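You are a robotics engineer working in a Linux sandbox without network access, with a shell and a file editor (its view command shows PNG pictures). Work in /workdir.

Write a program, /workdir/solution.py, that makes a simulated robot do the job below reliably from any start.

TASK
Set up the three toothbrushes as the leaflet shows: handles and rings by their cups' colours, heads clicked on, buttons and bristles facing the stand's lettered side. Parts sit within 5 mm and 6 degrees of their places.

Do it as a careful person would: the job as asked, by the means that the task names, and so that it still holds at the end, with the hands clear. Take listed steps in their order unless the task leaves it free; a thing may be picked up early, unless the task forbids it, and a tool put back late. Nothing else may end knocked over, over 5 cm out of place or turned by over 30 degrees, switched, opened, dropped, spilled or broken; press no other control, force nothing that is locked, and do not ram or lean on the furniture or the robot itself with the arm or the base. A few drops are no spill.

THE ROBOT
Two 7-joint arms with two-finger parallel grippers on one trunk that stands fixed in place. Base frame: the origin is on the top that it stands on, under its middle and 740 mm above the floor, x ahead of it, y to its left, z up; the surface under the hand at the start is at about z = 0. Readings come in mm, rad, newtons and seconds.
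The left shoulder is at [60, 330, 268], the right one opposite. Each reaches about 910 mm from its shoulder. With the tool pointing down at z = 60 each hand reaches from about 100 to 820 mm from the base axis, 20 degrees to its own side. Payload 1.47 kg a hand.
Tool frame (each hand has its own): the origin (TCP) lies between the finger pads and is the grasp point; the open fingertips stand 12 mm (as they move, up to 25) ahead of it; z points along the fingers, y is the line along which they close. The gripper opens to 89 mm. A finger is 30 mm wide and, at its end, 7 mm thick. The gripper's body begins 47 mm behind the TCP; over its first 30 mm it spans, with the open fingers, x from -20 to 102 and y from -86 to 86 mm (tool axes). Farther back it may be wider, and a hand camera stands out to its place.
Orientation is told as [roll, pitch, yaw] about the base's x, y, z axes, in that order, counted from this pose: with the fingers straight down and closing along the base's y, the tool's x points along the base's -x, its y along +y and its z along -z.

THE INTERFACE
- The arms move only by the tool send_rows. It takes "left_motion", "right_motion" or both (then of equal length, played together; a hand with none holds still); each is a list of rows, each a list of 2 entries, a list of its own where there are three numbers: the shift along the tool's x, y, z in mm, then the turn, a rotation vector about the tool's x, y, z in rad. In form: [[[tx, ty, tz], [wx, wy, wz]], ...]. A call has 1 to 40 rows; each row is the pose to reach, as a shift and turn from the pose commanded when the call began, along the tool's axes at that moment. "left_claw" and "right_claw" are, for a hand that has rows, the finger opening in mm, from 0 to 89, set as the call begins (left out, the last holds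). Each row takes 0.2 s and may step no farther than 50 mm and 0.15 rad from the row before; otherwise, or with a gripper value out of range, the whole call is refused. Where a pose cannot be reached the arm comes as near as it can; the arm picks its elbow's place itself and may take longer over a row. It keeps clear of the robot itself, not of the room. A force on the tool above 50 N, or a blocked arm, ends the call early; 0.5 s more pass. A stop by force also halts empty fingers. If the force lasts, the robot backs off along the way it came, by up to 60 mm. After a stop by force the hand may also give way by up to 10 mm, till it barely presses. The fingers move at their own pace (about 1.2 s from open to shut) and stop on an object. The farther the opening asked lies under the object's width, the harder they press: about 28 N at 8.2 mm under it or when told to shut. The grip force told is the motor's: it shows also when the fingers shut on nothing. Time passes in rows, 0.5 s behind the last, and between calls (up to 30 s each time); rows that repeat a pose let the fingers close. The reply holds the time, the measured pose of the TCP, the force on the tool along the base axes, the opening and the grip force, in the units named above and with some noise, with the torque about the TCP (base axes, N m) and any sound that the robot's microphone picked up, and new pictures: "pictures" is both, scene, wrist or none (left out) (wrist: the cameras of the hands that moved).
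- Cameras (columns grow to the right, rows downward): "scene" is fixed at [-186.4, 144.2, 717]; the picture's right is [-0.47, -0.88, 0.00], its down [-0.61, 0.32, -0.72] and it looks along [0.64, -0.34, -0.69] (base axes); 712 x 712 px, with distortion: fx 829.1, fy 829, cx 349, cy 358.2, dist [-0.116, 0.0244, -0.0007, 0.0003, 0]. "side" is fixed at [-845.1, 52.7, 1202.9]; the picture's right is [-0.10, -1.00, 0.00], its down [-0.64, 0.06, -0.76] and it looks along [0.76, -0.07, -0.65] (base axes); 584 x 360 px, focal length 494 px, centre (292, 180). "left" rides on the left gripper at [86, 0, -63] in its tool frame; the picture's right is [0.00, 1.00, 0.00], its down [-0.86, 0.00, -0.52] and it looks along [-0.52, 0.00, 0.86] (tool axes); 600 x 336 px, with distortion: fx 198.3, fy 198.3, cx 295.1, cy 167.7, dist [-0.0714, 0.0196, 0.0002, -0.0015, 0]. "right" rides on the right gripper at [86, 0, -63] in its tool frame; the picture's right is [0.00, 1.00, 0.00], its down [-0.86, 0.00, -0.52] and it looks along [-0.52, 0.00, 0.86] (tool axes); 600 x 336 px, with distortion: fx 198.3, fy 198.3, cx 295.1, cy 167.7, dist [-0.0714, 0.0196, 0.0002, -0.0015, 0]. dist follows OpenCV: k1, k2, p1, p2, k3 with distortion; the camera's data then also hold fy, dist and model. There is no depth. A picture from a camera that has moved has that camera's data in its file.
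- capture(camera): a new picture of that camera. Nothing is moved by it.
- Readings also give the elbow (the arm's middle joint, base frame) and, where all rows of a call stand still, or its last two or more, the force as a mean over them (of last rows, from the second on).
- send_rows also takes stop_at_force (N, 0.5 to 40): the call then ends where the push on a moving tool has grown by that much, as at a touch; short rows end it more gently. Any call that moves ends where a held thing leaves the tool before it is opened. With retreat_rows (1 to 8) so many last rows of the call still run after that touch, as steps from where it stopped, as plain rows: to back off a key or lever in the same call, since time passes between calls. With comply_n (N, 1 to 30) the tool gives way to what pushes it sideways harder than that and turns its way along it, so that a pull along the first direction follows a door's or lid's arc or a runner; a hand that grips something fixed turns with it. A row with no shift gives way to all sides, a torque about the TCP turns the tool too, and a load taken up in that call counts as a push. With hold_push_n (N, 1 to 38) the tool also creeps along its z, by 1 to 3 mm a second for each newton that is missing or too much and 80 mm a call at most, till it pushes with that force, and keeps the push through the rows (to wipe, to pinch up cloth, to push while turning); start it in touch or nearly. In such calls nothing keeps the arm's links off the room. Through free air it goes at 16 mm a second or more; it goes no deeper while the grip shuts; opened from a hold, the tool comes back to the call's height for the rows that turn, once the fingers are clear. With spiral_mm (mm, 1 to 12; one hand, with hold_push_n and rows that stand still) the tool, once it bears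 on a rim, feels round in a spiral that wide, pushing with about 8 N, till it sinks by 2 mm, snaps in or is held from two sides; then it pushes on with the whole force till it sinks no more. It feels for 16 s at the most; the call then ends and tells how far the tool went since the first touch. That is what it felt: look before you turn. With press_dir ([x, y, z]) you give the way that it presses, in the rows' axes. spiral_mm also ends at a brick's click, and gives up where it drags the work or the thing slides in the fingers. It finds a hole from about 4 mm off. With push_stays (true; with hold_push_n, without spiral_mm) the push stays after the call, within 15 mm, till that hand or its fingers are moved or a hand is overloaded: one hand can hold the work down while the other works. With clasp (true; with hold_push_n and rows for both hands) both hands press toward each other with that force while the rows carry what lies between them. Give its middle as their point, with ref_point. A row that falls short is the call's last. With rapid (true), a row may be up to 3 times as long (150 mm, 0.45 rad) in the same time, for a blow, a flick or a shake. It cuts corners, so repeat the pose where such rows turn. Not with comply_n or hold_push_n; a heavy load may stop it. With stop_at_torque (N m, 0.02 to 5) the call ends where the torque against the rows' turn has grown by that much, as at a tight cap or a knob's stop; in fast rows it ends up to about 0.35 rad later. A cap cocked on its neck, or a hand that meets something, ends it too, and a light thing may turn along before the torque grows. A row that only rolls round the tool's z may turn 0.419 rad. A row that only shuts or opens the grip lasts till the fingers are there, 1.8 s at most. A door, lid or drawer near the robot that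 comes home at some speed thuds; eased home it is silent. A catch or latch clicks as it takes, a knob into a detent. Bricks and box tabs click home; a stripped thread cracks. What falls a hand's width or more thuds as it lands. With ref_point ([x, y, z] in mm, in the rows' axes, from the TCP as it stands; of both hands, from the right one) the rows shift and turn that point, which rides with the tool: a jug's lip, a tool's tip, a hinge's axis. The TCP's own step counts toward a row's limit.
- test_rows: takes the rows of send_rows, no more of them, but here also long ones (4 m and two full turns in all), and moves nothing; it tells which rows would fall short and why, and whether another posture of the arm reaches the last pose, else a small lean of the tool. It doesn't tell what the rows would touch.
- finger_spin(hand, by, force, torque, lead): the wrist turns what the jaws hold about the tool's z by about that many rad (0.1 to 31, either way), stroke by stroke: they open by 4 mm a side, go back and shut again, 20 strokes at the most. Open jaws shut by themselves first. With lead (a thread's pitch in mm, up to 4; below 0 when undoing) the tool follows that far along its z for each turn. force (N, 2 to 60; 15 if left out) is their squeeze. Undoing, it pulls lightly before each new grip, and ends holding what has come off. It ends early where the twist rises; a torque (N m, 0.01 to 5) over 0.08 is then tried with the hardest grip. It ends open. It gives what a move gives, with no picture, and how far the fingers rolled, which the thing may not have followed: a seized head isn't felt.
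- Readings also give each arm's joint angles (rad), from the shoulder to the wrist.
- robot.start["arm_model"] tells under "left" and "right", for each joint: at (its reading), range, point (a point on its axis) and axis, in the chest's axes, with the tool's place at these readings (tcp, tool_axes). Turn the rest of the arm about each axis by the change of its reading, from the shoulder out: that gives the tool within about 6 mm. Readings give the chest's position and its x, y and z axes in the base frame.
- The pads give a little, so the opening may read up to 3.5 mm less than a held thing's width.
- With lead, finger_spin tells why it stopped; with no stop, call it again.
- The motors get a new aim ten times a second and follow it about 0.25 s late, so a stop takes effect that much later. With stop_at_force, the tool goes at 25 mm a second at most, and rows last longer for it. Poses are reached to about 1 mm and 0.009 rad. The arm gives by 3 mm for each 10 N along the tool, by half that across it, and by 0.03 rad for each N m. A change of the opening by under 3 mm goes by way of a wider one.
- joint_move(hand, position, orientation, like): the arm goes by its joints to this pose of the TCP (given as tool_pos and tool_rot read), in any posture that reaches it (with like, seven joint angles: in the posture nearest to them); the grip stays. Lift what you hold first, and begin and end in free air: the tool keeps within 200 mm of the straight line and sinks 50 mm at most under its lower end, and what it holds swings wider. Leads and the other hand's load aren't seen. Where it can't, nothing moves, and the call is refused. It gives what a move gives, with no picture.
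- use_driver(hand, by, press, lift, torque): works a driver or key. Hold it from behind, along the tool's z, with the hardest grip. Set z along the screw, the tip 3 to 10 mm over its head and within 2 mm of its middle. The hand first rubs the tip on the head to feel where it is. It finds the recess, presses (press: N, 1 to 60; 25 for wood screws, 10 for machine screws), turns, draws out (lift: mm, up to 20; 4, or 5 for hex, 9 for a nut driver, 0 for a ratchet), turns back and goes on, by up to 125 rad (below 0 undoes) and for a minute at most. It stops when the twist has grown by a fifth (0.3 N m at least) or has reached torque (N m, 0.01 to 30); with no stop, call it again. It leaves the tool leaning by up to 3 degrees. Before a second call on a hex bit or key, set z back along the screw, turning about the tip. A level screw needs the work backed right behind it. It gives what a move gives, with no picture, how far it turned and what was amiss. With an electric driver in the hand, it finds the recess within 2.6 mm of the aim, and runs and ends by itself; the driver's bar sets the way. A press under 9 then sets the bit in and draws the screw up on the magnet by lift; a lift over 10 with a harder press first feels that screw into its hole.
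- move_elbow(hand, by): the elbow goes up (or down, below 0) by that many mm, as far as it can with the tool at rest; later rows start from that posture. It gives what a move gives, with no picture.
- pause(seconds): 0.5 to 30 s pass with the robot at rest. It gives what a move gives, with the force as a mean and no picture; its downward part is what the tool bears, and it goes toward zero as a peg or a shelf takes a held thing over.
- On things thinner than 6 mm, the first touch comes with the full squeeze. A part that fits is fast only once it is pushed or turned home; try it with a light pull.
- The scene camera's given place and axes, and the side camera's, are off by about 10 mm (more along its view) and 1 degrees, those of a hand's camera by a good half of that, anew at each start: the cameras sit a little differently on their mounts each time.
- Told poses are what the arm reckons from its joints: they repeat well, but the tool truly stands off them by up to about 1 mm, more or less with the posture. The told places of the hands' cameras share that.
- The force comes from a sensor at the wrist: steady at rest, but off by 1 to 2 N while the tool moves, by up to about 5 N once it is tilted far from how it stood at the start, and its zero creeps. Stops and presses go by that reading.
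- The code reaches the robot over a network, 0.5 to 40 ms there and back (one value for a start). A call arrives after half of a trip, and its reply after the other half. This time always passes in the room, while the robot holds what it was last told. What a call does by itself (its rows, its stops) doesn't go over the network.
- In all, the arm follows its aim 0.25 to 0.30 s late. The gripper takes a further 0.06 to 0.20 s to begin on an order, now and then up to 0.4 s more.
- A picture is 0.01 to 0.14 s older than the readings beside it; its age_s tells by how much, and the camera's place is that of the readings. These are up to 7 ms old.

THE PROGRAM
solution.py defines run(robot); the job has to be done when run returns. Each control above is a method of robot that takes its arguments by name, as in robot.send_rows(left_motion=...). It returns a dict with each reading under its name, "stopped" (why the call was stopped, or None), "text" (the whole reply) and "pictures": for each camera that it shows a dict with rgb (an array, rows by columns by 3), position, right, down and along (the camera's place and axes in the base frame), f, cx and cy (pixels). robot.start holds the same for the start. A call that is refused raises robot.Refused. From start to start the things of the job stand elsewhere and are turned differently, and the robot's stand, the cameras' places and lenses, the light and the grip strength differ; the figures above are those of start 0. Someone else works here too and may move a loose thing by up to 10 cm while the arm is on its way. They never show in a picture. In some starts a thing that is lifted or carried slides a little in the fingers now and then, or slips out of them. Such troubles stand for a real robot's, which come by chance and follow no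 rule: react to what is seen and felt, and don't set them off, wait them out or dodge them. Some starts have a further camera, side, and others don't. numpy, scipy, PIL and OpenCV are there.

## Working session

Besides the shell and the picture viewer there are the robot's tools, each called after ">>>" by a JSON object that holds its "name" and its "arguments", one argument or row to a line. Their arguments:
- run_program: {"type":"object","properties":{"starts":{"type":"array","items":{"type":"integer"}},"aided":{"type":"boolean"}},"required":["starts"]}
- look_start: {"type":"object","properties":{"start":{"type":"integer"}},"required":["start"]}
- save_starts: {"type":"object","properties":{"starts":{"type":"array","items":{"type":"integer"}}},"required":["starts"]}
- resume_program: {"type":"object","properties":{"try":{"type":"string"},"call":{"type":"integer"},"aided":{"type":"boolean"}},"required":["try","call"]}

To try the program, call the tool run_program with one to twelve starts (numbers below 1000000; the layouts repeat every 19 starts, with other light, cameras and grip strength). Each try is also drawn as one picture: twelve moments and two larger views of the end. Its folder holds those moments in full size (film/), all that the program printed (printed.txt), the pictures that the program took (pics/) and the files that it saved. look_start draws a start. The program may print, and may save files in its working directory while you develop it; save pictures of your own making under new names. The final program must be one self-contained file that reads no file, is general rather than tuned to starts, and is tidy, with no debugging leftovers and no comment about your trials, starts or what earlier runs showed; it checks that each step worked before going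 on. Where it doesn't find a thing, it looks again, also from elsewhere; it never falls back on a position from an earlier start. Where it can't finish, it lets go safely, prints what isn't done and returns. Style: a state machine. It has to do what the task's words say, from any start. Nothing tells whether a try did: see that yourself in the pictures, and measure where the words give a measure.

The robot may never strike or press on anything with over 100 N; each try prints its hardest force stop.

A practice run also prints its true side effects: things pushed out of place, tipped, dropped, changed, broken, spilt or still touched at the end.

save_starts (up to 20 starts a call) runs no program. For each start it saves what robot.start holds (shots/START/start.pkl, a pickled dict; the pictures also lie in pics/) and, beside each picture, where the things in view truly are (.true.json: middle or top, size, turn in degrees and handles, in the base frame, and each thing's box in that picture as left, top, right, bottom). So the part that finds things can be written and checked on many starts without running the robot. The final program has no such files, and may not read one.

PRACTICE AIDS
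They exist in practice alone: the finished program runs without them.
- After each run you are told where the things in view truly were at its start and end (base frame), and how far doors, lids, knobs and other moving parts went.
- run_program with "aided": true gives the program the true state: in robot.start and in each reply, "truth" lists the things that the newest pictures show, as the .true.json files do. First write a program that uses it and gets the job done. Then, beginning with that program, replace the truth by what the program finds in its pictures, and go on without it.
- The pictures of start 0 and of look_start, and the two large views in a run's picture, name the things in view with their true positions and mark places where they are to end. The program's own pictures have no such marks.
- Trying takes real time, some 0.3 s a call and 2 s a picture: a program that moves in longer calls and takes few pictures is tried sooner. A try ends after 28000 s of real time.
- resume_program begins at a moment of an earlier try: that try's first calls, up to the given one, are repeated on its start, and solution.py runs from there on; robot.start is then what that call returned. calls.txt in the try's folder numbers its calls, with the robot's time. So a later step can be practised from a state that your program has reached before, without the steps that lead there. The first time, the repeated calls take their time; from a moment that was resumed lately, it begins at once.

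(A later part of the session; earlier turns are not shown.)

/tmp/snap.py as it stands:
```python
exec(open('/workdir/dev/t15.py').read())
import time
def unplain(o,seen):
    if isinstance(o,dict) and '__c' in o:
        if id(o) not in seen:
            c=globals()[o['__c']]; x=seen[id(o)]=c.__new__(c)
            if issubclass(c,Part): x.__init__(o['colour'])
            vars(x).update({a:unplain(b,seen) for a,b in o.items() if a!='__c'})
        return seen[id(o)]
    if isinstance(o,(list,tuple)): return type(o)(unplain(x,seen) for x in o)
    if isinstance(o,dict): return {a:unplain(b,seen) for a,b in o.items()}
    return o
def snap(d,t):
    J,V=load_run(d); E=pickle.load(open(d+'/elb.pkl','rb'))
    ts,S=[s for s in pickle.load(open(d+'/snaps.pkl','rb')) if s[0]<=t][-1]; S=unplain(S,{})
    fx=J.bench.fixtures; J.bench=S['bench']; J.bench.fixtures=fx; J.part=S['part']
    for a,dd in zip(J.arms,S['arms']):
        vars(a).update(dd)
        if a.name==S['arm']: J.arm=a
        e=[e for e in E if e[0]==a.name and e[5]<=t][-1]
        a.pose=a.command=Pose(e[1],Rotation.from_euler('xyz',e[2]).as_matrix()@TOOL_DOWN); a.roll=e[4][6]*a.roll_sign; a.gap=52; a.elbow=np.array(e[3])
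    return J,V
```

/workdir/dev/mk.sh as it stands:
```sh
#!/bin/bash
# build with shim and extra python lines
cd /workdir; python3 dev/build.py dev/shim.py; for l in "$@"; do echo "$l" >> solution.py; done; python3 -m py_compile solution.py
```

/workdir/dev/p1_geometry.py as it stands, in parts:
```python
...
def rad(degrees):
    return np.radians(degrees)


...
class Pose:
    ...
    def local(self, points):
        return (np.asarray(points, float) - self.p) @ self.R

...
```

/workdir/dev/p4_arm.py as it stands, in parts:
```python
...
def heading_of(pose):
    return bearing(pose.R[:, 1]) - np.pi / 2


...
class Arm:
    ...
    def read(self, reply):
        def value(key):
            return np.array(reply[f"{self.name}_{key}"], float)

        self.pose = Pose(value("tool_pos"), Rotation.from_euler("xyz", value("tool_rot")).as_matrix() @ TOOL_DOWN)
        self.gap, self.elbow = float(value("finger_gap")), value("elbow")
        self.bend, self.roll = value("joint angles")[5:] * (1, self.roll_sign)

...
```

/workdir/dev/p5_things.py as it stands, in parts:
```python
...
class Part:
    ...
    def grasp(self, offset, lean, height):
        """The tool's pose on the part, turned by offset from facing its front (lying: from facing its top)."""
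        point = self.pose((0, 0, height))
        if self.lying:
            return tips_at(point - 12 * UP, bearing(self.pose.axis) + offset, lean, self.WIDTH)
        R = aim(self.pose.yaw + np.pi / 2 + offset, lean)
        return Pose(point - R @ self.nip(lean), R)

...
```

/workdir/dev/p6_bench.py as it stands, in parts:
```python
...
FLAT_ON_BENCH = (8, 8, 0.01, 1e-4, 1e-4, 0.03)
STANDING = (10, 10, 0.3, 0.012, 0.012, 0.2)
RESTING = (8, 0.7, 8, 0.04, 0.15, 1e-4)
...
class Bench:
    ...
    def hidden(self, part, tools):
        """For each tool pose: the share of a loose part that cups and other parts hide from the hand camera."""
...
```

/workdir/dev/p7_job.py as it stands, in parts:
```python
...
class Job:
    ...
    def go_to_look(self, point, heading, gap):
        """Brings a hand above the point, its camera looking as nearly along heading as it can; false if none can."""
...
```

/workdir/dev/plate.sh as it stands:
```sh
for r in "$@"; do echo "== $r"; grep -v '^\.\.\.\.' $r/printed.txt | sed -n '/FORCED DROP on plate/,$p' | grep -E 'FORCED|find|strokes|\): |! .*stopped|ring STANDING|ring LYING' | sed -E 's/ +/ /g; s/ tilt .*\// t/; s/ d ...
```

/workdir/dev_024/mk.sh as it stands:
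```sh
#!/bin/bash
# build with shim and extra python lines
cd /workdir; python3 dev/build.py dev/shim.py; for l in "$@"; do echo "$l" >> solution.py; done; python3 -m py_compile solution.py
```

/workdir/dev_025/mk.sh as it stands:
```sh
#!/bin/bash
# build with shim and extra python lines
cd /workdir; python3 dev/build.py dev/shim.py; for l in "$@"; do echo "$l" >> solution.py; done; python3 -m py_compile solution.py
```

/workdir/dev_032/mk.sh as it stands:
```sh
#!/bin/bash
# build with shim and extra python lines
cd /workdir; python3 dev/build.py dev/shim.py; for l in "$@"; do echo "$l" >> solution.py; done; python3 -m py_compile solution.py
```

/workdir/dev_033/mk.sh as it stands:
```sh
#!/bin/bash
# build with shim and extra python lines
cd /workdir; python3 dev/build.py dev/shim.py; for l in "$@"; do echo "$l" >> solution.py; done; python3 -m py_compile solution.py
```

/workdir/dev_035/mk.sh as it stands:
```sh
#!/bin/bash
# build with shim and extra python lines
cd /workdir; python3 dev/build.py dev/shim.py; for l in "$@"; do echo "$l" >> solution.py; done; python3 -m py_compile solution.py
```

```bash
cd /workdir; cat > /tmp/h.py <<'EOF'
exec(open('/tmp/snap.py').read())
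for run,t in (('runs/036_start178',783),('runs/036_start179',873)):
    J,V=snap(run,t+0.6); part=J.part=J.bench.rings['teal']; print(run,part.pose.p, J.bench.stand.pose.local(part.pose.p))
    def travel(arm,pose,gap=None,then=()):
        print('  goes',arm.name,pose.p-part.pose.p,np.degrees(heading_of(pose)-J.bench.stand.pose.yaw).round(),'hidden',J.bench.hidden(part,[pose])); return True
    J.travel=travel; J.use=lambda arm:arm
    t0=time.time()
    for side in rad(np.array([0,120,240])):
        J.go_to_look(part.grasp(0,0,part.HOLD).p,part.pose.yaw+np.pi/2+side,part.OPENING)
    print(time.time()-t0)
    for k in ((62,63,64) if '178' in run else (77,78,79)): print(k,J.bench.hidden(part,[V[k].tool]))
EOF
python3 /tmp/h.py
```

```text
runs/036_start178 [406.92 -83.96   8.05] [ 33.01 -15.37   8.05]
  goes left [-72.5  -33.81 141.05] -80.0 hidden [0.]
  goes right [ 77.27 -20.71 141.05] -300.0 hidden [0.]
  goes right [  6.97  79.7  141.05] -200.0 hidden [0.]
1.0933494567871094
62 [0.4]
63 [0.4]
64 [0.4]
runs/036_start179 [304.54 202.12   7.99] [ 39.88 -23.68   7.99]
  goes left [-74.93  28.02 141.05] 159.0 hidden [0.]
  goes left [ 13.2  -78.9  141.05] -81.0 hidden [0.]
  goes left [ 40.6   68.93 141.05] 59.0 hidden [0.]
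1.1617720127105713
77 [1.]
78 [1.]
79 [1.]
```

```bash
cd /workdir; bash dev/mk.sh "ON_PLATE.update({'yellow ring':1,'teal ring':1})" "MOST_TROUBLES=16" "UNTIL='teal ring'"; grep -n '^COLOURS' dev/p*.py
```

```text
2252 lines
dev/p1_geometry.py:20:COLOURS = ("yellow", "pink", "teal")
```

>>> {"name": "run_program", "arguments": {
  "starts": [178,179,181,182,183,184,185,186],
  "aided": true
}}

```text
start 178: the program ran to its end; ended at 841 s after 533 calls; force stops 0; side effects: none; picture: runs/041_start178/film.png
truly, at the start (base frame, mm): charging stand middle [408.0, -119.0, 17.0], turned 104.0 degrees; pink toothbrush handle middle [269.0, 78.0, 88.0], turned -15.0 degrees; pink ring middle [527.0, -245.0, 4.0], turned 104.0 degrees; yellow toothbrush handle middle [318.0, 28.0, 88.0], turned -70.0 degrees; yellow ring middle [260.0, -155.0, 4.0], turned 125.0 degrees; teal toothbrush handle middle [219.0, 127.0, 88.0], turned -35.0 degrees; teal ring middle [342.0, -274.0, 4.0], turned -29.0 degrees; brush head middle [592.0, -248.0, 52.0], turned -65.0 degrees; brush head middle [636.0, -291.0, 52.0], turned -30.0 degrees; brush head middle [678.0, -334.0, 52.0], turned -10.0 degrees; leaflet middle [574.0, 33.0, 133.0], turned -43.0 degrees
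truly, at the end (base frame, mm): charging stand middle [408.0, -119.0, 17.0], turned 104.0 degrees; pink toothbrush handle middle [420.0, -195.0, 91.0], turned 106.0 degrees; pink ring middle [420.0, -194.0, 150.0], turned 100.0 degrees; yellow toothbrush handle middle [401.0, -120.0, 91.0], turned 105.0 degrees; yellow ring middle [467.0, -155.0, 8.0], turned -154.0 degrees; teal toothbrush handle middle [383.0, -47.0, 91.0], turned 105.0 degrees; teal ring middle [383.0, -47.0, 150.0], turned 14.0 degrees; brush head middle [592.0, -248.0, 52.0], turned -65.0 degrees; brush head middle [636.0, -291.0, 52.0], turned -30.0 degrees; brush head middle [678.0, -334.0, 52.0], turned -10.0 degrees; leaflet middle [574.0, 33.0, 133.0], turned -43.0 degrees
nk handle, head for the teal handle.
...............................................................................................................................................................................................................................................................................................................................................................................................................................................................................................................................................................................................................................................................................................................................................................................................................................................................................................................................................................................................................................................................................................................................................................................................................................................................................................................................................................................................................................................................................................................................................................................................................................................................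.................................................................................................................................................................................................................................................................................................................................................................................................................................................................................................................................................................................................................................................................................................................................................................................................................................
pictures 67 troubles 2 done 5 drops 1 tests 110 0 74 real 927

start 179: the program ran to its end; ended at 1184 s after 757 calls; force stops 0; side effects: none; picture: runs/041_start179/film.png
truly, at the start (base frame, mm): charging stand middle [345.0, 186.0, 17.0], turned -179.0 degrees; pink toothbrush handle middle [395.0, 415.0, 88.0], turned -60.0 degrees; pink ring middle [207.0, 81.0, 4.0], turned 34.0 degrees; yellow toothbrush handle middle [395.0, 345.0, 88.0], turned -115.0 degrees; yellow ring middle [235.0, 339.0, 4.0], turned 31.0 degrees; teal toothbrush handle middle [395.0, 485.0, 88.0], turned -80.0 degrees; teal ring middle [151.0, 182.0, 4.0], turned 45.0 degrees; brush head middle [393.0, -44.0, 52.0], turned -110.0 degrees; brush head middle [393.0, -105.0, 52.0], turned -75.0 degrees; brush head middle [394.0, -166.0, 52.0], turned -55.0 degrees; leaflet middle [590.0, -25.0, 133.0], turned -90.0 degrees
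truly, at the end (base frame, mm): charging stand middle [345.0, 185.0, 17.0], turned -179.0 degrees; pink toothbrush handle middle [421.0, 180.0, 91.0], turned -178.0 degrees; pink ring middle [420.0, 180.0, 150.0], turned 66.0 degrees; yellow toothbrush handle middle [345.0, 179.0, 91.0], turned 180.0 degrees; yellow ring middle [345.0, 179.0, 150.0], turned -48.0 degrees; teal toothbrush handle middle [270.0, 178.0, 91.0], turned -178.0 degrees; teal ring middle [314.0, 193.0, 19.0], turned -83.0 degrees; brush head middle [421.0, 182.0, 194.0], turned -179.0 degrees; brush head middle [393.0, -105.0, 52.0], turned -75.0 degrees; brush head middle [345.0, 180.0, 194.0], turned -179.0 degrees
eal ring, head for the teal handle.
...........................................................................................................................................................................................................................................................................................................................................................................................................................................................................................................................................................................................................................................................................................................................................................................................................................................................................................................................................................................................................................................................................................................................................................................................................................................................................................................................................................................................................................................................................................................................................................................................................................................................................................................................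.....................................................................................................................................................................................................................................................................................................................................................................................................................................................................................................................................................................................................................................................................................................................................................................
pictures 97 troubles 8 done 7 drops 2 tests 151 5 95 real 1229

start 181: the program ran to its end; ended at 922 s after 603 calls; force stops 0; side effects: none; picture: runs/041_start181/film.png
truly, at the start (base frame, mm): charging stand middle [333.0, -100.0, 17.0], turned -60.0 degrees; pink toothbrush handle middle [163.0, 113.0, 88.0], turned -15.0 degrees; pink ring middle [399.0, -298.0, 4.0], turned -14.0 degrees; yellow toothbrush handle middle [212.0, 64.0, 88.0], turned -70.0 degrees; yellow ring middle [217.0, -149.0, 4.0], turned 109.0 degrees; teal toothbrush handle middle [113.0, 163.0, 88.0], turned -35.0 degrees; teal ring middle [231.0, -289.0, 4.0], turned -174.0 degrees; brush head middle [486.0, -213.0, 52.0], turned -65.0 degrees; brush head middle [529.0, -256.0, 52.0], turned -30.0 degrees; brush head middle [572.0, -299.0, 52.0], turned -10.0 degrees; leaflet middle [475.0, 48.0, 133.0], turned -41.0 degrees
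truly, at the end (base frame, mm): charging stand middle [334.0, -100.0, 17.0], turned -60.0 degrees; pink toothbrush handle middle [301.0, -31.0, 91.0], turned -59.0 degrees; pink ring middle [301.0, -31.0, 150.0], turned -107.0 degrees; yellow toothbrush handle middle [340.0, -97.0, 91.0], turned -61.0 degrees; yellow ring middle [335.0, -154.0, 12.0], turned 39.0 degrees; teal toothbrush handle middle [377.0, -162.0, 91.0], turned -61.0 degrees; teal ring middle [220.0, -117.0, 4.0], turned 149.0 degrees; brush head middle [486.0, -213.0, 52.0], turned -65.0 degrees; brush head middle [529.0, -256.0, 52.0], turned -30.0 degrees; brush head middle [572.0, -299.0, 52.0], turned -10.0 degrees; leaflet middle [475.0, 48.0, 133.0], turned -41.0 degrees
handle, head for the teal handle.
....................................................................................................................................................................................................................................................................................................................................................................................................................................................................................................................................................................................................................................................................................................................................................................................................................................................................................................................................................................................................................................................................................................................................................................................................................................................................................................................................................................................................................................................................................................................................................................................................................................................................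............................................................................................................................................................................................................................................................................................................................................................................................................................................................................................................................................................................................................................................................................................................................................................................................................................
pictures 61 troubles 16 done 4 drops 2 tests 142 30 83 real 1051

start 182: the program ran to its end; ended at 1333 s after 854 calls; force stops 0; side effects: none; picture: runs/041_start182/film.png
truly, at the start (base frame, mm): charging stand middle [398.0, -138.0, 17.0], turned -37.0 degrees; pink toothbrush handle middle [269.0, 78.0, 88.0], turned -15.0 degrees; pink ring middle [290.0, -230.0, 4.0], turned 74.0 degrees; yellow toothbrush handle middle [318.0, 28.0, 88.0], turned -70.0 degrees; yellow ring middle [241.0, -195.0, 4.0], turned -163.0 degrees; teal toothbrush handle middle [219.0, 127.0, 88.0], turned -35.0 degrees; teal ring middle [397.0, -301.0, 4.0], turned -104.0 degrees; brush head middle [592.0, -248.0, 52.0], turned -65.0 degrees; brush head middle [636.0, -291.0, 52.0], turned -30.0 degrees; brush head middle [678.0, -334.0, 52.0], turned -10.0 degrees; leaflet middle [700.0, -124.0, 133.0], turned -45.0 degrees
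truly, at the end (base frame, mm): charging stand middle [398.0, -138.0, 17.0], turned -37.0 degrees; pink toothbrush handle middle [341.0, -87.0, 91.0], turned -37.0 degrees; pink ring middle [341.0, -86.0, 150.0], turned -34.0 degrees; yellow toothbrush handle middle [402.0, -133.0, 91.0], turned -38.0 degrees; yellow ring middle [402.0, -134.0, 150.0], turned 119.0 degrees; teal toothbrush handle middle [463.0, -179.0, 91.0], turned -39.0 degrees; teal ring middle [420.0, -187.0, 12.0], turned -112.0 degrees; brush head middle [402.0, -135.0, 194.0], turned -37.0 degrees; brush head middle [636.0, -291.0, 52.0], turned -30.0 degrees; brush head middle [340.0, -88.0, 194.0], turned -37.0 degrees
l ring, head for the teal handle.
..........................................................................................................................................................................................................................................................................................................................................................................................................................................................................................................................................................................................................................................................................................................................................................................................................................................................................................................................................................................................................................................................................................................................................................................................................................................................................................................................................................................................................................................................................................................................................................................................................................................................................................................................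......................................................................................................................................................................................................................................................................................................................................................................................................................................................................................................................................................................................................................................................................................................................................................................
pictures 111 troubles 3 done 7 drops 2 tests 172 3 110 real 1366

start 183: the program ran to its end; ended at 844 s after 598 calls; force stops 1, the hardest at 50 N; side effects: none; picture: runs/041_start183/film.png
truly, at the start (base frame, mm): charging stand middle [458.0, -207.0, 17.0], turned -67.0 degrees; pink toothbrush handle middle [269.0, 7.0, 88.0], turned -15.0 degrees; pink ring middle [349.0, -271.0, 4.0], turned -145.0 degrees; yellow toothbrush handle middle [318.0, -42.0, 88.0], turned -70.0 degrees; yellow ring middle [187.0, -232.0, 4.0], turned -174.0 degrees; teal toothbrush handle middle [219.0, 57.0, 88.0], turned -35.0 degrees; teal ring middle [321.0, -234.0, 4.0], turned 85.0 degrees; brush head middle [592.0, -319.0, 52.0], turned -65.0 degrees; brush head middle [636.0, -362.0, 52.0], turned -30.0 degrees; brush head middle [678.0, -405.0, 52.0], turned -10.0 degrees; leaflet middle [639.0, -93.0, 133.0], turned -49.0 degrees
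truly, at the end (base frame, mm): charging stand middle [458.0, -207.0, 17.0], turned -67.0 degrees; pink toothbrush handle middle [434.0, -134.0, 91.0], turned -67.0 degrees; pink ring middle [434.0, -134.0, 150.0], turned 153.0 degrees; yellow toothbrush handle middle [464.0, -205.0, 91.0], turned -68.0 degrees; yellow ring middle [131.0, -252.0, 4.0], turned -164.0 degrees; teal toothbrush handle middle [493.0, -275.0, 91.0], turned -68.0 degrees; teal ring middle [493.0, -275.0, 150.0], turned -126.0 degrees; brush head middle [592.0, -319.0, 52.0], turned -65.0 degrees; brush head middle [636.0, -362.0, 52.0], turned -30.0 degrees; brush head middle [678.0, -405.0, 52.0], turned -10.0 degrees; leaflet middle [639.0, -93.0, 133.0], turned -49.0 degrees
nk handle, head for the teal handle.
..........................................................................................................................................................................................................................................................................................................................................................................................................................................................................................................................................................................................................................................................................................................................................................................................................................................................................................................................................................................................................................................................................................................................................................................................................................................................................................................................................................................................................................................................................................................................................................................................................................................................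......................................................................................................................................................................................................................................................................................................................................................................................................................................................................................................................................................................................................................................................................................................................................................................................................................................
pictures 81 troubles 4 done 5 drops 1 tests 126 1 68 real 918

start 184: the program ran to its end; ended at 739 s after 492 calls; force stops 0; side effects: none; picture: runs/041_start184/film.png
truly, at the start (base frame, mm): charging stand middle [390.0, -155.0, 17.0], turned -25.0 degrees; pink toothbrush handle middle [233.0, 42.0, 88.0], turned -15.0 degrees; pink ring middle [490.0, -294.0, 4.0], turned 122.0 degrees; yellow toothbrush handle middle [283.0, -7.0, 88.0], turned -70.0 degrees; yellow ring middle [172.0, -335.0, 4.0], turned -73.0 degrees; teal toothbrush handle middle [184.0, 92.0, 88.0], turned -35.0 degrees; teal ring middle [317.0, -265.0, 4.0], turned 120.0 degrees; brush head middle [557.0, -284.0, 52.0], turned -65.0 degrees; brush head middle [600.0, -327.0, 52.0], turned -30.0 degrees; brush head middle [643.0, -369.0, 52.0], turned -10.0 degrees; leaflet middle [564.0, 20.0, 133.0], turned -46.0 degrees
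truly, at the end (base frame, mm): charging stand middle [390.0, -155.0, 17.0], turned -25.0 degrees; pink toothbrush handle middle [324.0, -117.0, 91.0], turned -24.0 degrees; pink ring middle [323.0, -117.0, 150.0], turned -14.0 degrees; yellow toothbrush handle middle [394.0, -150.0, 91.0], turned -26.0 degrees; yellow ring middle [394.0, -149.0, 150.0], turned 92.0 degrees; teal toothbrush handle middle [462.0, -181.0, 91.0], turned -28.0 degrees; teal ring middle [446.0, -148.0, 12.0], turned 125.0 degrees; brush head middle [393.0, -151.0, 194.0], turned -25.0 degrees; brush head middle [600.0, -327.0, 52.0], turned -30.0 degrees; brush head middle [323.0, -119.0, 194.0], turned -25.0 degrees; leaflet middle [564.0, 20.0, 133.0], turned -46.0 degrees
teal ring, head for the teal handle.
...........................................................................................................................................................................................................................................................................................................................................................................................................................................................................................................................................................................................................................................................................................................................................................................................................................................................................................................................................................................................................................................................................................................................................................................................................................................................................................................................................................................................................................................................................................................................................................................................................................................................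.....................................................................................................................................................................................................................................................................................................................................................................................................................................................................................................................................................................................................................................................................................................................................................................................................................................
pictures 66 troubles 8 done 7 drops 2 tests 112 0 69 real 875

start 185: the program ran to its end; ended at 2252 s after 1772 calls; force stops 0; side effects: tb teal ring on the floor; picture: runs/041_start185/film.png
truly, at the start (base frame, mm): charging stand middle [430.0, 109.0, 17.0], turned -80.0 degrees; pink toothbrush handle middle [445.0, 365.0, 88.0], turned -60.0 degrees; pink ring middle [142.0, 63.0, 4.0], turned 93.0 degrees; yellow toothbrush handle middle [445.0, 295.0, 88.0], turned -115.0 degrees; yellow ring middle [374.0, 267.0, 4.0], turned -167.0 degrees; teal toothbrush handle middle [445.0, 435.0, 88.0], turned -80.0 degrees; teal ring middle [209.0, 232.0, 4.0], turned 104.0 degrees; brush head middle [443.0, -94.0, 52.0], turned -110.0 degrees; brush head middle [443.0, -155.0, 52.0], turned -75.0 degrees; brush head middle [444.0, -216.0, 52.0], turned -55.0 degrees; leaflet middle [631.0, 109.0, 133.0], turned -88.0 degrees
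truly, at the end (base frame, mm): charging stand middle [430.0, 109.0, 17.0], turned -80.0 degrees; pink toothbrush handle middle [424.0, 184.0, 91.0], turned -79.0 degrees; pink ring middle [423.0, 185.0, 150.0], turned -46.0 degrees; yellow toothbrush handle middle [436.0, 110.0, 91.0], turned -79.0 degrees; yellow ring middle [436.0, 110.0, 150.0], turned 142.0 degrees; teal toothbrush handle middle [450.0, 34.0, 91.0], turned -82.0 degrees; teal ring middle [-1647.0, 1081.0, -729.0], turned -30.0 degrees; brush head middle [435.0, 109.0, 194.0], turned -79.0 degrees; brush head middle [422.0, 184.0, 194.0], turned -80.0 degrees; brush head middle [444.0, -216.0, 52.0], turned -55.0 degrees
 ring, head for the teal handle.
..............................................................................................................................................................................................................................................................................................................................................................................................................................................................................................................................................................................................................................................................................................................................................................................................................................................................................................................................................................................................................................................................................................................................................................................................................................................................................................................................................................................................................................................................................................................................................................................................................................................................................................................................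..................................................................................................................................................................................................................................................................................................................................................................................................................................................................................................................................................................................................................................................................................................................................................................
pictures 281 troubles 2 done 7 drops 2 tests 368 18 139 real 2008

start 186: the program ran to its end; ended at 965 s after 598 calls; force stops 0; side effects: none; picture: runs/041_start186/film.png
truly, at the start (base frame, mm): charging stand middle [420.0, 209.0, 17.0], turned -93.0 degrees; pink toothbrush handle middle [445.0, 465.0, 88.0], turned -60.0 degrees; pink ring middle [264.0, 140.0, 4.0], turned -44.0 degrees; yellow toothbrush handle middle [445.0, 395.0, 88.0], turned -115.0 degrees; yellow ring middle [340.0, 361.0, 4.0], turned 16.0 degrees; teal toothbrush handle middle [445.0, 535.0, 88.0], turned -80.0 degrees; teal ring middle [282.0, 380.0, 4.0], turned 17.0 degrees; brush head middle [443.0, 6.0, 52.0], turned -110.0 degrees; brush head middle [443.0, -55.0, 52.0], turned -75.0 degrees; brush head middle [444.0, -116.0, 52.0], turned -55.0 degrees; leaflet middle [616.0, 97.0, 133.0], turned -98.0 degrees
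truly, at the end (base frame, mm): charging stand middle [420.0, 209.0, 17.0], turned -93.0 degrees; pink toothbrush handle middle [431.0, 284.0, 91.0], turned -91.0 degrees; pink ring middle [431.0, 284.0, 150.0], turned 111.0 degrees; yellow toothbrush handle middle [427.0, 208.0, 91.0], turned -93.0 degrees; yellow ring middle [489.0, 166.0, 4.0], turned -17.0 degrees; teal toothbrush handle middle [423.0, 132.0, 91.0], turned -94.0 degrees; teal ring middle [448.0, 176.0, 12.0], turned -166.0 degrees; brush head middle [443.0, 6.0, 52.0], turned -110.0 degrees; brush head middle [429.0, 284.0, 194.0], turned -94.0 degrees; brush head middle [444.0, -116.0, 52.0], turned -55.0 degrees
 handle, head for the teal handle.
...................................................................................................................................................................................................................................................................................................................................................................................................................................................................................................................................................................................................................................................................................................................................................................................................................................................................................................................................................................................................................................................................................................................................................................................................................................................................................................................................................................................................................................................................................................................................................................................................................................................................................................................................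.............................................................................................................................................................................................................................................................................................................................................................................................................................................................................................................................................................................................................................................................................................................................................................
pictures 76 troubles 14 done 5 drops 3 tests 123 0 73 real 1037
```

```bash
cd /workdir; for s in 178 179 181 182; do echo "== $s"; grep -v '^\.\.\.\.' runs/041_start$s/printed.txt | sed -n '/FORCED DROP on plate/,$p' | grep -E 'FORCED|find|strokes|\): |! |ring STANDING|ring LYING|nudge|hover' | sed -E 's/ +/ /g; s/ tilt .*\// t/; s/ d=\[[^]]*\]//; s/ STANDING//' | cut -c1-130 | head -70; done
```

```text
== 178
 FORCED DROP on plate yellow ring [-22.6 -21.6 0. ]
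 ! 368.4 heard: thud
place (yellow ring): something fell
 find [34, 35, 36] [ 464.8 -155.6 8.4] err [-0.2 0.4 -0.6] t150
 #37 yellow ring LYING x1 a=1.00 at [ 465.1 -154.9 9.7] err [0.1 1.1 0.7] t150
 #38 yellow ring LYING x2 a=0.97 at [ 465.4 -155.5 10.8] err [0.4 0.5 1.8] t150
 hover left None down roll -1.09 unreachable 0
[412s/520] nudge yellow ring
 strokes 28 [('right', [427.0, -149.0, 27.0], [74.0, -31.0, 0.0])]
 find [39, 40, 41] [ 464.2 -154.4 4.1] err [-0.8 1.6 -4.9] t150
 #42 yellow ring a=0.63 err [ 3. 3.2 -4.9] t150
 hover left None down roll 1.78 unreachable 0
[474s/578] nudge yellow ring
 strokes 20 [('right', [455.0, -157.0, 13.0], [37.0, -15.0, 0.0])]
 find [43, 44, 45] [ 466.6 -153.8 4.1] err [ 0.6 1.2 -3.9] t153
 #46 yellow ring a=0.63 err [ 2.8 2.6 -3.9] t153
 hover left None down roll 1.79 unreachable 0
[537s/633] nudge yellow ring
 strokes 18 [('right', [456.0, -157.0, 13.0], [37.0, -15.0, 0.0])]
 find [47, 48, 49] [ 467.1 -154.1 8.3] err [0.1 0.9 0.3] t154
 #50 pink ring a=0.93 err [-0. 1. 0.1] t0
 hover right ([160.0, 0.0], 1.0) roll -0.22 unreachable 0
 #51 pink ring a=0.93 err [-1.8 0. 0.1] t0
 #54 teal ring a=0.97 err [-0.1 1.7 0.1] t0
 hover right ([260.0, -12.0], 1.0) roll -2.12 unreachable 0
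 #55 teal ring a=1.00 err [-0.2 0.3 0.1] t0
 FORCED DROP on plate teal ring [ 54.4 -28.5 0. ]
place (teal ring): dropped on purpose
 find [56, 57, 58] [457.1 -75.2 4. ] err [0.1 0.8 0. ] t180
 #59 teal ring a=1.00 err [-0.8 -0. 0. ] t180
 hover left None down roll 1.8 unreachable 0
[731s/815] nudge teal ring
 strokes 10 [('right', [448.0, -93.0, 12.0], [0.0, 40.0, 0.0])]
 find [60, 61, 62] [465.3 -43.3 4.1] err [0.3 1.7 0.1] t180
 #63 teal ring a=1.00 err [0.7 1.7 0.1] t180
 hover right ([40.0, 0.0], 1.0) roll 2.3 unreachable 0
 #64 teal ring a=1.00 err [0.3 1.6 0.1] t180
== 179
 FORCED DROP on plate yellow ring [-44.3 -43.6 0. ]
 ! 301.0 heard: thud
place (yellow ring): something fell
 find [31, 32, 33] [387.4 233.4 4.1] err [ 0.4 0.4 -4.9] t30
 #34 yellow ring a=0.93 err [ 3. -2.2 -4.9] t30
 hover right None down roll -1.44 unreachable 0
[348s/437] nudge yellow ring
 strokes 18 [('left', [392.0, 221.0, 17.0], [-15.0, 37.0, 0.0])]
 find [35, 36, 37] [388.5 232.4 4.1] err [ 1.5 -0.6 -4.9] t29
 #38 yellow ring a=0.97 err [ 4.3 -0.1 -4.9] t29
 hover left None down roll 2.59 unreachable 0
[425s/501] nudge yellow ring
 strokes 18 [('left', [389.0, 220.0, 13.0], [-74.0, 31.0, 0.0])]
 find [39, 40, 41] [389.1 232.9 4.1] err [ 2.1 -0.1 -4.9] t29
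 #42 yellow ring a=0.87 err [ 3.9 0.2 -4.9] t29
 hover left None down roll 2.57 unreachable 0
[485s/554] nudge yellow ring
 strokes 20 [('left', [389.0, 220.0, 13.0], [-74.0, 31.0, 0.0])]
 find [43, 44, 45] [389. 233. 4.] err [ 2. -1. -5.] t28
 #46 pink ring a=1.00 err [ 0.3 -0.7 0.2] t0
 hover left ([240.0, -12.0], 1.0) roll -2.21 unreachable 0
 #47 pink ring a=0.97 err [-0.4 -1.3 0.2] t0
 #50 teal ring a=1.00 err [ 0.1 -1.3 -0. ] t0
 hover left ([280.0, -24.0], 1.0) roll -2.79 unreachable 5
 #51 teal ring a=1.00 err [ 0.7 -1. 0. ] t0
 FORCED DROP on plate teal ring [42. -8. 0.]
 ! 652.5 heard: thud
place (teal ring): something fell
 find [52, 53, 54] [314.4 188.6 11.5] err [ 0.4 -4.4 -7.5] t90
 #55 teal ring LYING x1 a=0.70 at [314.3 189.7 11.5] err [ 0.3 -3.3 -7.5] t90
 #56 teal ring LYING x2 a=0.68 at [314.5 193. 16.7] err [ 0.5 -0. -2.3] t90
 #57 teal ring LYING x2 a=0.67 at [314. 194.5 16.8] err [ 0. 1.5 -2.2] t90
 #58 teal ring LYING x2 a=0.62 at [313.6 194.6 18.2] err [-0.4 1.6 -0.8] t90
 find [56, 57, 58] [319.5 200.7 11.5] err [ 5.5 7.7 -7.5] t90
 #59 teal ring LYING x1 a=0.77 at [315.3 198.4 11.5] err [ 1.3 5.4 -7.5] t90
 #60 teal ring LYING x2 a=0.75 at [314.3 192.5 20.8] err [ 0.3 -0.5 1.8] t90
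 hover left None down roll -1.07 unreachable 0
[725s/783] nudge teal ring
 strokes 0 []
nudge (teal ring): no hand can get at it
 #61 teal ring LYING x1 a=0.83 at [313.2 189.8 11.5] err [-0.8 -3.2 -7.5] t90
 #62 teal ring LYING x2 a=0.78 at [314. 191.2 17.2] err [-0. -1.8 -1.8] t90
 #63 teal ring LYING x2 a=0.83 at [313.8 191.2 17.2] err [-0.2 -1.8 -1.8] t90
 hover left None down roll 0.91 unreachable 0
[756s/815] nudge teal ring
 strokes 0 []
nudge (teal ring): no hand can get at it
 #64 yellow ring a=0.97 err [ 3.2 -0.5 -5. ] t28
 hover left None down roll 2.52 unreachable 0
[777s/836] nudge yellow ring
 strokes 20 [('left', [388.0, 220.0, 13.0], [-15.0, 37.0, 0.0])]
 find [65, 66, 67] [388.2 233.5 4.1] err [ 1.2 -0.5 -3.9] t28
 #68 yellow ring a=0.87 err [ 3.5 -0.4 -3.9] t28
 hover left None down roll 2.63 unreachable 0
[831s/892] nudge yellow ring
 strokes 20 [('left', [393.0, 220.0, 13.0], [-15.0, 37.0, 0.0])]
 find [69, 70, 71] [388.1 233.2 6. ] err [ 1.1 -1.8 -2. ] t26
 #72 yellow ring LYING x1 a=1.00 at [388.7 235.8 10.9] err [1.7 0.8 2.9] t26
 #73 yellow ring LYING x2 a=0.95 at [387.7 235. 9.2] err [ 0.7 -0. 1.2] t26
 hover left ([0.0, 24.0], 1.0) roll -1.25 unreachable 0
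 #74 yellow ring a=0.93 err [ 1.6 -0.4 1.5] t26
 #77 teal ring LYING x1 a=0.67 at [314.4 188.5 11.5] err [ 0.4 -4.5 -7.5] t90
 #78 teal ring LYING x2 a=0.73 at [314.2 196. 20. ] err [0.2 3. 1. ] t90
 hover left None down roll -1.23 unreachable 0
[951s/1008] nudge teal ring
 strokes 0 []
nudge (teal ring): no hand can get at it
 #79 teal ring LYING x1 a=0.63 at [314.3 195.2 11.5] err [ 0.3 2.2 -7.5] t90
 #80 teal ring LYING x2 a=0.68 at [314.3 191.9 20.4] err [ 0.3 -1.1 1.4] t90
 hover left None down roll -1.08 unreachable 0
== 181
 FORCED DROP on plate yellow ring [ 47. -32.1 0. ]
 ! 388.9 heard: thud
place (yellow ring): something fell
 find [30, 31, 32] [ 334.4 -153. 12.1] err [-0.6 0. 0.1] t0
 #33 yellow ring a=1.00 err [-0.3 1.2 0. ] t0
 hover left None down roll 0.99 unreachable 0
[424s/517] nudge yellow ring
 strokes 10 [('left', [345.0, -143.0, 21.0], [-74.0, -31.0, 0.0])]
 find [34, 35, 36] [ 334.6 -153.3 12.1] err [-0.4 -0.3 0.1] t0
 #37 yellow ring a=1.00 err [-0.3 1.3 0.1] t0
 hover left None down roll 0.96 unreachable 9
[476s/569] nudge yellow ring
 strokes 8 [('left', [345.0, -143.0, 21.0], [-74.0, -31.0, 0.0])]
 find [38, 39, 40] [ 333.9 -154. 12.1] err [-0.1 0. 0.1] t0
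 #41 yellow ring a=1.00 err [0.3 1.1 0.1] t0
 hover left None down roll 0.96 unreachable 9
[528s/622] nudge yellow ring
 strokes 10 [('left', [345.0, -144.0, 21.0], [-74.0, -31.0, 0.0])]
 find [42, 43, 44] [ 334.3 -154. 12.1] err [0.3 0. 0.1] t0
 #45 pink ring a=1.00 err [0.8 1.2 0.1] t0
 hover right ([60.0, 0.0], 1.0) roll 1.37 unreachable 9
 #46 pink ring a=0.97 err [-0. 1.2 0.1] t0
 #49 teal ring a=1.00 err [0.8 1. 0.1] t0
 hover left ([20.0, 0.0], 1.0) roll 0.65 unreachable 0
 #50 teal ring a=1.00 err [-0.7 0.7 0.1] t0
 FORCED DROP on plate teal ring [ 87.1 -44.2 0. ]
 ! 685.1 heard: thud
place (teal ring): something fell
 find [51, 52, 53] [ 343.4 -195.4 14.9] err [-2.6 -1.4 2.9] t0
 #54 teal ring LYING x1 a=0.90 at [ 345. -194.8 13.7] err [-1. -0.8 1.7] t0
 #55 teal ring LYING x2 a=0.98 at [ 344.7 -194.3 12.9] err [-1.3 -0.3 0.9] t0
 hover left ([340.0, 36.0], 1.0) roll 0.92 unreachable 0
 #56 teal ring a=0.57 err [ 0.1 -0.3 1.2] t0
place (teal ring): it doesn't go into its place
place (teal ring): there is no way to its place
place (teal ring): there is no way to its place
place (teal ring): there is no way to its place
place (teal ring): there is no way to its place
place (teal ring): there is no way to its place
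place (teal ring): there is no way to its place
place (teal ring): there is no way to its place
place (teal ring): there is no way to its place
place (teal ring): there is no way to its place
place (teal ring): there is no way to its place
place (teal ring): there is no way to its place
place (teal ring): there is no way to its place
place (teal ring): there is no way to its place
== 182
 FORCED DROP on plate yellow ring [-42.9 -21.9 0. ]
 ! 328.8 heard: thud
place (yellow ring): something fell
 find [31, 32, 33] [ 354.4 -126.1 12.1] err [0.4 0.9 0.1] t0
 #34 yellow ring a=1.00 err [0.4 2.9 0.1] t0
 hover left None down roll 1.12 unreachable 0
[363s/462] nudge yellow ring
 strokes 9 [('right', [353.0, -118.0, 28.0], [-74.0, -31.0, 0.0])]
 find [35, 36, 37] [ 324.9 -143.7 10.3] err [-0.1 -1.7 1.3] t30
 #38 yellow ring LYING x1 a=0.93 at [ 324.6 -142.5 11.6] err [-0.4 -0.5 2.6] t30
 hover left ([0.0, 12.0], 1.0) roll 0.82 unreachable 0
 #39 yellow ring a=0.90 err [-0.4 -0.7 2.5] t30
 ! 467.8 stopped in row 3 (left hand): the held thing left the tool; the commanded pose is now the measured one
pick (yellow ring): stopped in row 3 (left hand): the held thing left the tool; the commanded pose is now the measured one
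 hover left ([0.0, 36.0], 1.0) roll 0.64 unreachable 0
 #40 yellow ring a=0.23 err [13.2 5.6 6.9] t0
 #41 yellow ring a=0.07 err [15.6 2.4 6.2] t0
 find [40, 41] [ 305.5 -143.6 4. ] err [0.5 0.4 0. ] t0
 #42 yellow ring a=1.00 err [0.9 1. 0. ] t0
 hover left ([0.0, 24.0], 1.0) roll 0.76 unreachable 3
 #43 yellow ring a=1.00 err [1.1 1. 0.1] t0
 #46 pink ring a=0.97 err [1.1 1.8 0.1] t0
 hover left ([120.0, 0.0], 1.0) roll -0.95 unreachable 0
 #47 pink ring a=0.97 err [0. 1.2 0.1] t0
 #50 teal ring a=1.00 err [ 0.7 -0.1 -0. ] t0
 hover right ([40.0, 0.0], 1.0) roll 1.66 unreachable 0
 #51 teal ring a=1.00 err [-0.1 -0. -0. ] t0
 FORCED DROP on plate teal ring [ 45.4 -35.5 0. ]
 ! 596.4 heard: thud
place (teal ring): something fell
 find [52, 53, 54] [ 421.1 -187.9 12. ] err [ 1.1 -0.9 0. ] t0
 #55 teal ring a=0.93 err [ 1.1 -1.2 -0. ] t0
 hover right None down roll 2.46 unreachable 0
[635s/720] nudge teal ring
 strokes 32 [('right', [428.0, -177.0, 21.0], [-31.0, -74.0, 0.0])]
 find [56, 57, 58] [ 421.3 -187.8 12. ] err [ 1.3 -0.8 0. ] t0
 #59 teal ring a=0.93 err [ 1.4 -1.2 0. ] t0
 hover right None down roll 2.38 unreachable 0
[689s/774] nudge teal ring
 strokes 33 [('right', [428.0, -177.0, 21.0], [-31.0, -74.0, 0.0])]
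 find [60, 61, 62] [ 421.2 -187.9 12. ] err [ 1.2 -0.9 0. ] t0
 #63 teal ring a=1.00 err [ 1. -1.1 0. ] t0
 hover right None down roll 2.4 unreachable 0
[743s/825] nudge teal ring
 strokes 33 [('right', [428.0, -176.0, 21.0], [-31.0, -74.0, 0.0])]
 find [64, 65, 66] [ 421.3 -187.8 12. ] err [ 1.3 -0.8 0. ] t0
 #67 teal ring a=1.00 err [ 1.1 -0.8 0. ] t0
 hover right None down roll 2.42 unreachable 0
[798s/879] nudge teal ring
 strokes 35 [('right', [428.0, -176.0, 21.0], [-31.0, -74.0, 0.0])]
 find [68, 69, 70] [ 421.2 -187.9 12.1] err [ 1.2 -0.9 0.1] t0
 #71 teal ring a=1.00 err [ 1.3 -1.3 0. ] t0
 hover right None down roll 2.44 unreachable 0
[852s/932] nudge teal ring
 strokes 33 [('right', [428.0, -177.0, 21.0], [-31.0, -74.0, 0.0])]
 find [72, 73, 74] [ 421.3 -187.8 12. ] err [ 1.3 -0.8 0. ] t0
 #75 teal ring a=1.00 err [ 0.9 -0.9 0. ] t0
 hover right None down roll 2.49 unreachable 0
[906s/986] nudge teal ring
 strokes 33 [('right', [428.0, -176.0, 21.0], [-31.0, -74.0, 0.0])]
 find [76, 77, 78] [ 421.2 -187.9 12. ] err [ 1.2 -0.9 0. ] t0
 #79 teal ring a=1.00 err [ 1.2 -0.9 0. ] t0
 hover right None down roll 2.42 unreachable 0
[960s/1037] nudge teal ring
 strokes 35 [('right', [428.0, -176.0, 21.0], [-31.0, -74.0, 0.0])]
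 find [80, 81, 82] [ 421.3 -187.9 12. ] err [ 1.3 -0.9 0. ] t0
 #83 teal ring a=1.00 err [ 1.4 -0.7 0. ] t0
 hover right None down roll 2.43 unreachable 0
[1014s/1088] nudge teal ring
 strokes 35 [('right', [428.0, -176.0, 21.0], [-31.0, -74.0, 0.0])]
```

```bash
cd /workdir; cat /tmp/d.py; python3 /tmp/d.py runs/041_start182 645 675 | cut -c1-170; ls runs/041_start182; grep -n -A3 -E ' 6[56][0-9]\.[0-9]' runs/041_start182/calls.txt | head -20 | cut -c1-200
```

```text
import pickle,numpy as np,sys
np.set_printoptions(precision=1,suppress=True,linewidth=170)
E=pickle.load(open(sys.argv[1]+'/elb.pkl','rb'))
for e in E:
    if float(sys.argv[2])<e[5]<float(sys.argv[3]): print(e[0],np.array(e[1]),np.degrees(e[2]),np.array(e[3]),e[5])
right [ 422.5 -185.8   45.9] [  0.  -24.8  60.1] [ 122.  -306.1  557.9] 650.5
right [ 392.  -259.2   45.8] [  0.  -24.8  60. ] [  86.9 -325.   564. ] 656.4
right [ 391.3 -259.4  110.9] [  0.  -24.8  60.1] [   6.  -328.8  560.8] 658.1
right [ 391.3 -260.2  259.8] [ 0.  -8.7 71.6] [ -44.9 -307.1  546. ] 660.3
right [ 390.5 -260.4  260.1] [-0.2 -0.3 77.4] [ -32.9 -304.1  550. ] 661.4
right [ 390.5 -260.5  260. ] [-0.2 -0.3 77.4] [ -32.9 -304.1  550. ] 662.1
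right [ 390.7 -259.9  259.8] [ -0.2  -0.2 130.9] [ -28. -328.  552.] 664.4
right [ 391.9 -259.6  259.8] [  -0.1   -0.2 -167.8] [ -21.  -352.   553.1] 666.5
right [ 391.9 -259.7  259.8] [  -0.1   -0.2 -167.9] [ -21.  -352.   553.1] 667.3
right [ 391.9 -259.7  259.8] [  -0.1   -0.2 -168. ] [ -21.  -352.   553.1] 668.0
right [ 391.2 -259.6  260.3] [   0.1    0.  -114.4] [ -18. -374.  552.] 670.2
right [ 390.9 -259.7  260.1] [  0.1   0.  -53.4] [  -8.8 -404.   547.9] 672.3
right [ 390.9 -259.5  259.9] [  0.    0.  -53.6] [  -7.9 -404.   547.9] 673.0
right [ 390.9 -259.6  259.9] [  0.1   0.  -53.6] [  -9.  -404.   548.2] 673.8
calls.txt
elb.pkl
film
film.png
log.pkl
pics
printed.txt
snaps.pkl
solution.py
why.pkl
453:453 650.5 s send_rows
454:454 656.4 s send_rows
455:455 658.1 s send_rows
456:456 658.2 s test_rows
457:457 660.3 s send_rows
458:458 661.4 s send_rows
459:459 662.1 s send_rows
460:460 662.2 s test_rows
461:461 664.4 s send_rows
462:462 666.5 s send_rows
463:463 667.3 s send_rows
464:464 668.0 s send_rows
465:465 668.0 s test_rows
466-466 670.2 s send_rows
467-467 672.3 s send_rows
468-468 673.0 s send_rows
```

```bash
cd /workdir; for s in 183 184 185 186; do echo "== $s"; grep -v '^\.\.\.\.' runs/041_start$s/printed.txt | sed -n '/FORCED DROP on plate/,$p' | grep -E 'FORCED|find|strokes|\): |! .*stopped' | sed -E 's/ +/ /g; s/ tilt .*\// t/; s/ d=\[[^]]*\]//; s/ STANDING//' | cut -c1-130 | head -24; done; grep -v '^\.\.\.\.' runs/041_start181/printed.txt | sed -n '/#56 teal/,$p' | head -30 | cut -c1-150
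```

```text
== 183
 FORCED DROP on plate teal ring [ 26.3 -40.7 0. ]
place (teal ring): something fell
 find [70, 71, 72] [ 434.9 -243.7 12. ] err [-2.1 1.3 0. ] t0
 strokes 38 [('left', [450.0, -244.0, 21.0], [-80.0, 0.0, 0.0])]
 find [74, 75, 76] [ 324.2 -247.2 4. ] err [-0.8 -0.2 0. ] t180
== 184
 FORCED DROP on plate yellow ring [ -2. -32.9 0. ]
place (yellow ring): something fell
 find [31, 32, 33] [ 329.3 -264.3 8.6] err [ 0.3 0.7 -0.4] t146
 FORCED DROP on plate teal ring [29.8 11.7 0. ]
place (teal ring): something fell
 find [45, 46, 47] [ 447. -146.8 12. ] err [1. 1.2 0. ] t180
 strokes 0 []
nudge (teal ring): no hand can get at it
 strokes 0 []
nudge (teal ring): no hand can get at it
 strokes 0 []
nudge (teal ring): no hand can get at it
 strokes 0 []
nudge (teal ring): no hand can get at it
 strokes 0 []
nudge (teal ring): no hand can get at it
 strokes 0 []
nudge (teal ring): no hand can get at it
== 185
 FORCED DROP on plate yellow ring [ 24. -22.1 0. ]
place (yellow ring): something fell
 find [31, 32, 33] [378.7 25.5 4. ] err [-0.3 -0.5 0. ] t0
 ! 563.9 heard: thud stopped in row 4 (left hand): the held thing left the tool; the commanded pose is now the measured one
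place (teal ring): stopped in row 4 (left hand): the held thing left the tool; the commanded pose is now the measured one
 find [44, 45, 46] False
 find [47, 48, 49] False
 find [50, 51, 52] False
 find [53, 54, 55] False
 find [56, 57, 58] False
 find [59, 60, 61] False
 find [62, 63, 64] False
 find [65, 66, 67] [ 495.6 -269.5 9.2] err [ 2142.6 -1350.5 738.2] t90
 find [68, 69, 70] False
 find [71, 72, 73] False
 find [74, 75, 76] False
 find [77, 78, 79] False
 find [80, 81, 82] False
 find [83, 84, 85] False
 find [86, 87, 88] False
 find [89, 90, 91] [ 492.7 -231.5 11.5] err [ 2139.7 -1312.5 740.5] t90
 find [92, 93, 94] False
 find [95, 96, 97] False
 find [98, 99, 100] False
== 186
 FORCED DROP on plate yellow ring [38.8 34.9 0. ]
place (yellow ring): something fell
 find [40, 41, 42] [465.6 166.1 4. ] err [ 1.6 -1.9 -5. ] t31
 strokes 0 []
nudge (yellow ring): no hand can get at it
 strokes 0 []
nudge (yellow ring): no hand can get at it
 FORCED DROP on plate teal ring [33. 26.2 0. ]
place (teal ring): something fell
 find [51, 52, 53] [448.6 175.7 12. ] err [ 0.6 -0.3 0. ] t0
 strokes 0 []
nudge (teal ring): no hand can get at it
 strokes 0 []
nudge (teal ring): no hand can get at it
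 find [56, 57, 58] [487.9 163.1 4. ] err [0.9 1.1 0. ] t0
 strokes 6 [('left', [488.0, 161.0, 6.0], [15.0, 37.0, 0.0])]
 find [60, 61, 62] [489. 164.4 4. ] err [ 0. -1.6 0. ] t0
 strokes 0 []
nudge (yellow ring): no hand can get at it
 strokes 0 []
nudge (teal ring): no hand can get at it
 strokes 0 []
nudge (teal ring): no hand can get at it
 strokes 0 []
    #56 teal ring STANDING a=0.57 d=[ 1.4 -0.1  0.3] err [ 0.1 -0.3  1.2] tilt 38.2/0
[737s/830] place teal ring
    #57 teal ring GRIPPED a=0.26 d=[1.2 1.1 0.6] err [0.  1.4 0.6] tilt 0.1/34
    grip [-0.8 -0.1 -4.8] [-0.1  0.  -0. ] err [-0.7  0.6  4.9] tilt 0.1/34
    #57 teal handle IN_CUP+ a=0.88 d=[ 0.  -0.1 -0. ] err [-1.  -0.2 -0.2] yaw 1.3 tilt 0.1/0
    push False [ 0.9 -0.8 10.6] gap 22.0
    #58 teal ring GRIPPED a=0.57 d=[-0.1  0.3  0.1] err [-0.5  0.5  5. ] tilt 0.1/33
    grip [0. 0. 0.] [0. 0. 0.] err [-0.4  0.2  4.9] tilt 0.2/33
    #58 teal handle IN_CUP+ a=0.87 d=[-0.1 -0.2 -0. ] err [-0.7  0.7 -0.2] yaw 1.2 tilt 0.6/0
    push False [ 1.2 -1.  10.9] gap 22.0
    #59 teal ring GRIPPED a=0.62 d=[-0.4 -0.2 -0.2] err [-0.1  0.   6. ] tilt 0.2/33
    grip [0.4 0.1 0.1] [0. 0. 0.] err [-0.1  0.   6. ] tilt 0.2/33
    #59 teal handle IN_CUP+ a=0.82 d=[-0.1 -0.1 -0. ] err [-0.5  0.2 -0.2] yaw 0.5 tilt 0.4/0
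    push False [ 0.8 -1.1 10.9] gap 22.0
    #60 teal ring GRIPPED a=0.57 d=[0.1 0.1 0. ] err [-0.9  0.2  5.8] tilt 0.2/33
    grip [0. 0. 0.] [0. 0. 0.] err [-1.   0.1  5.8] tilt 0.2/33
    #60 teal handle IN_CUP+ a=0.88 d=[-0.  -0.1 -0. ] err [-0.5 -0.  -0.2] yaw 1.2 tilt 0.4/0
    push False [ 1.1 -0.4 11.2] gap 22.0
place (teal ring): it doesn't go into its place
[833s/960] recover teal ring
[840s/968] place teal ring
place (teal ring): there is no way to its place
[840s/968] recover teal ring
[847s/975] place teal ring
place (teal ring): there is no way to its place
[847s/976] recover teal ring
[854s/983] place teal ring
place (teal ring): there is no way to its place
[854s/983] recover teal ring
[861s/991] place teal ring
```

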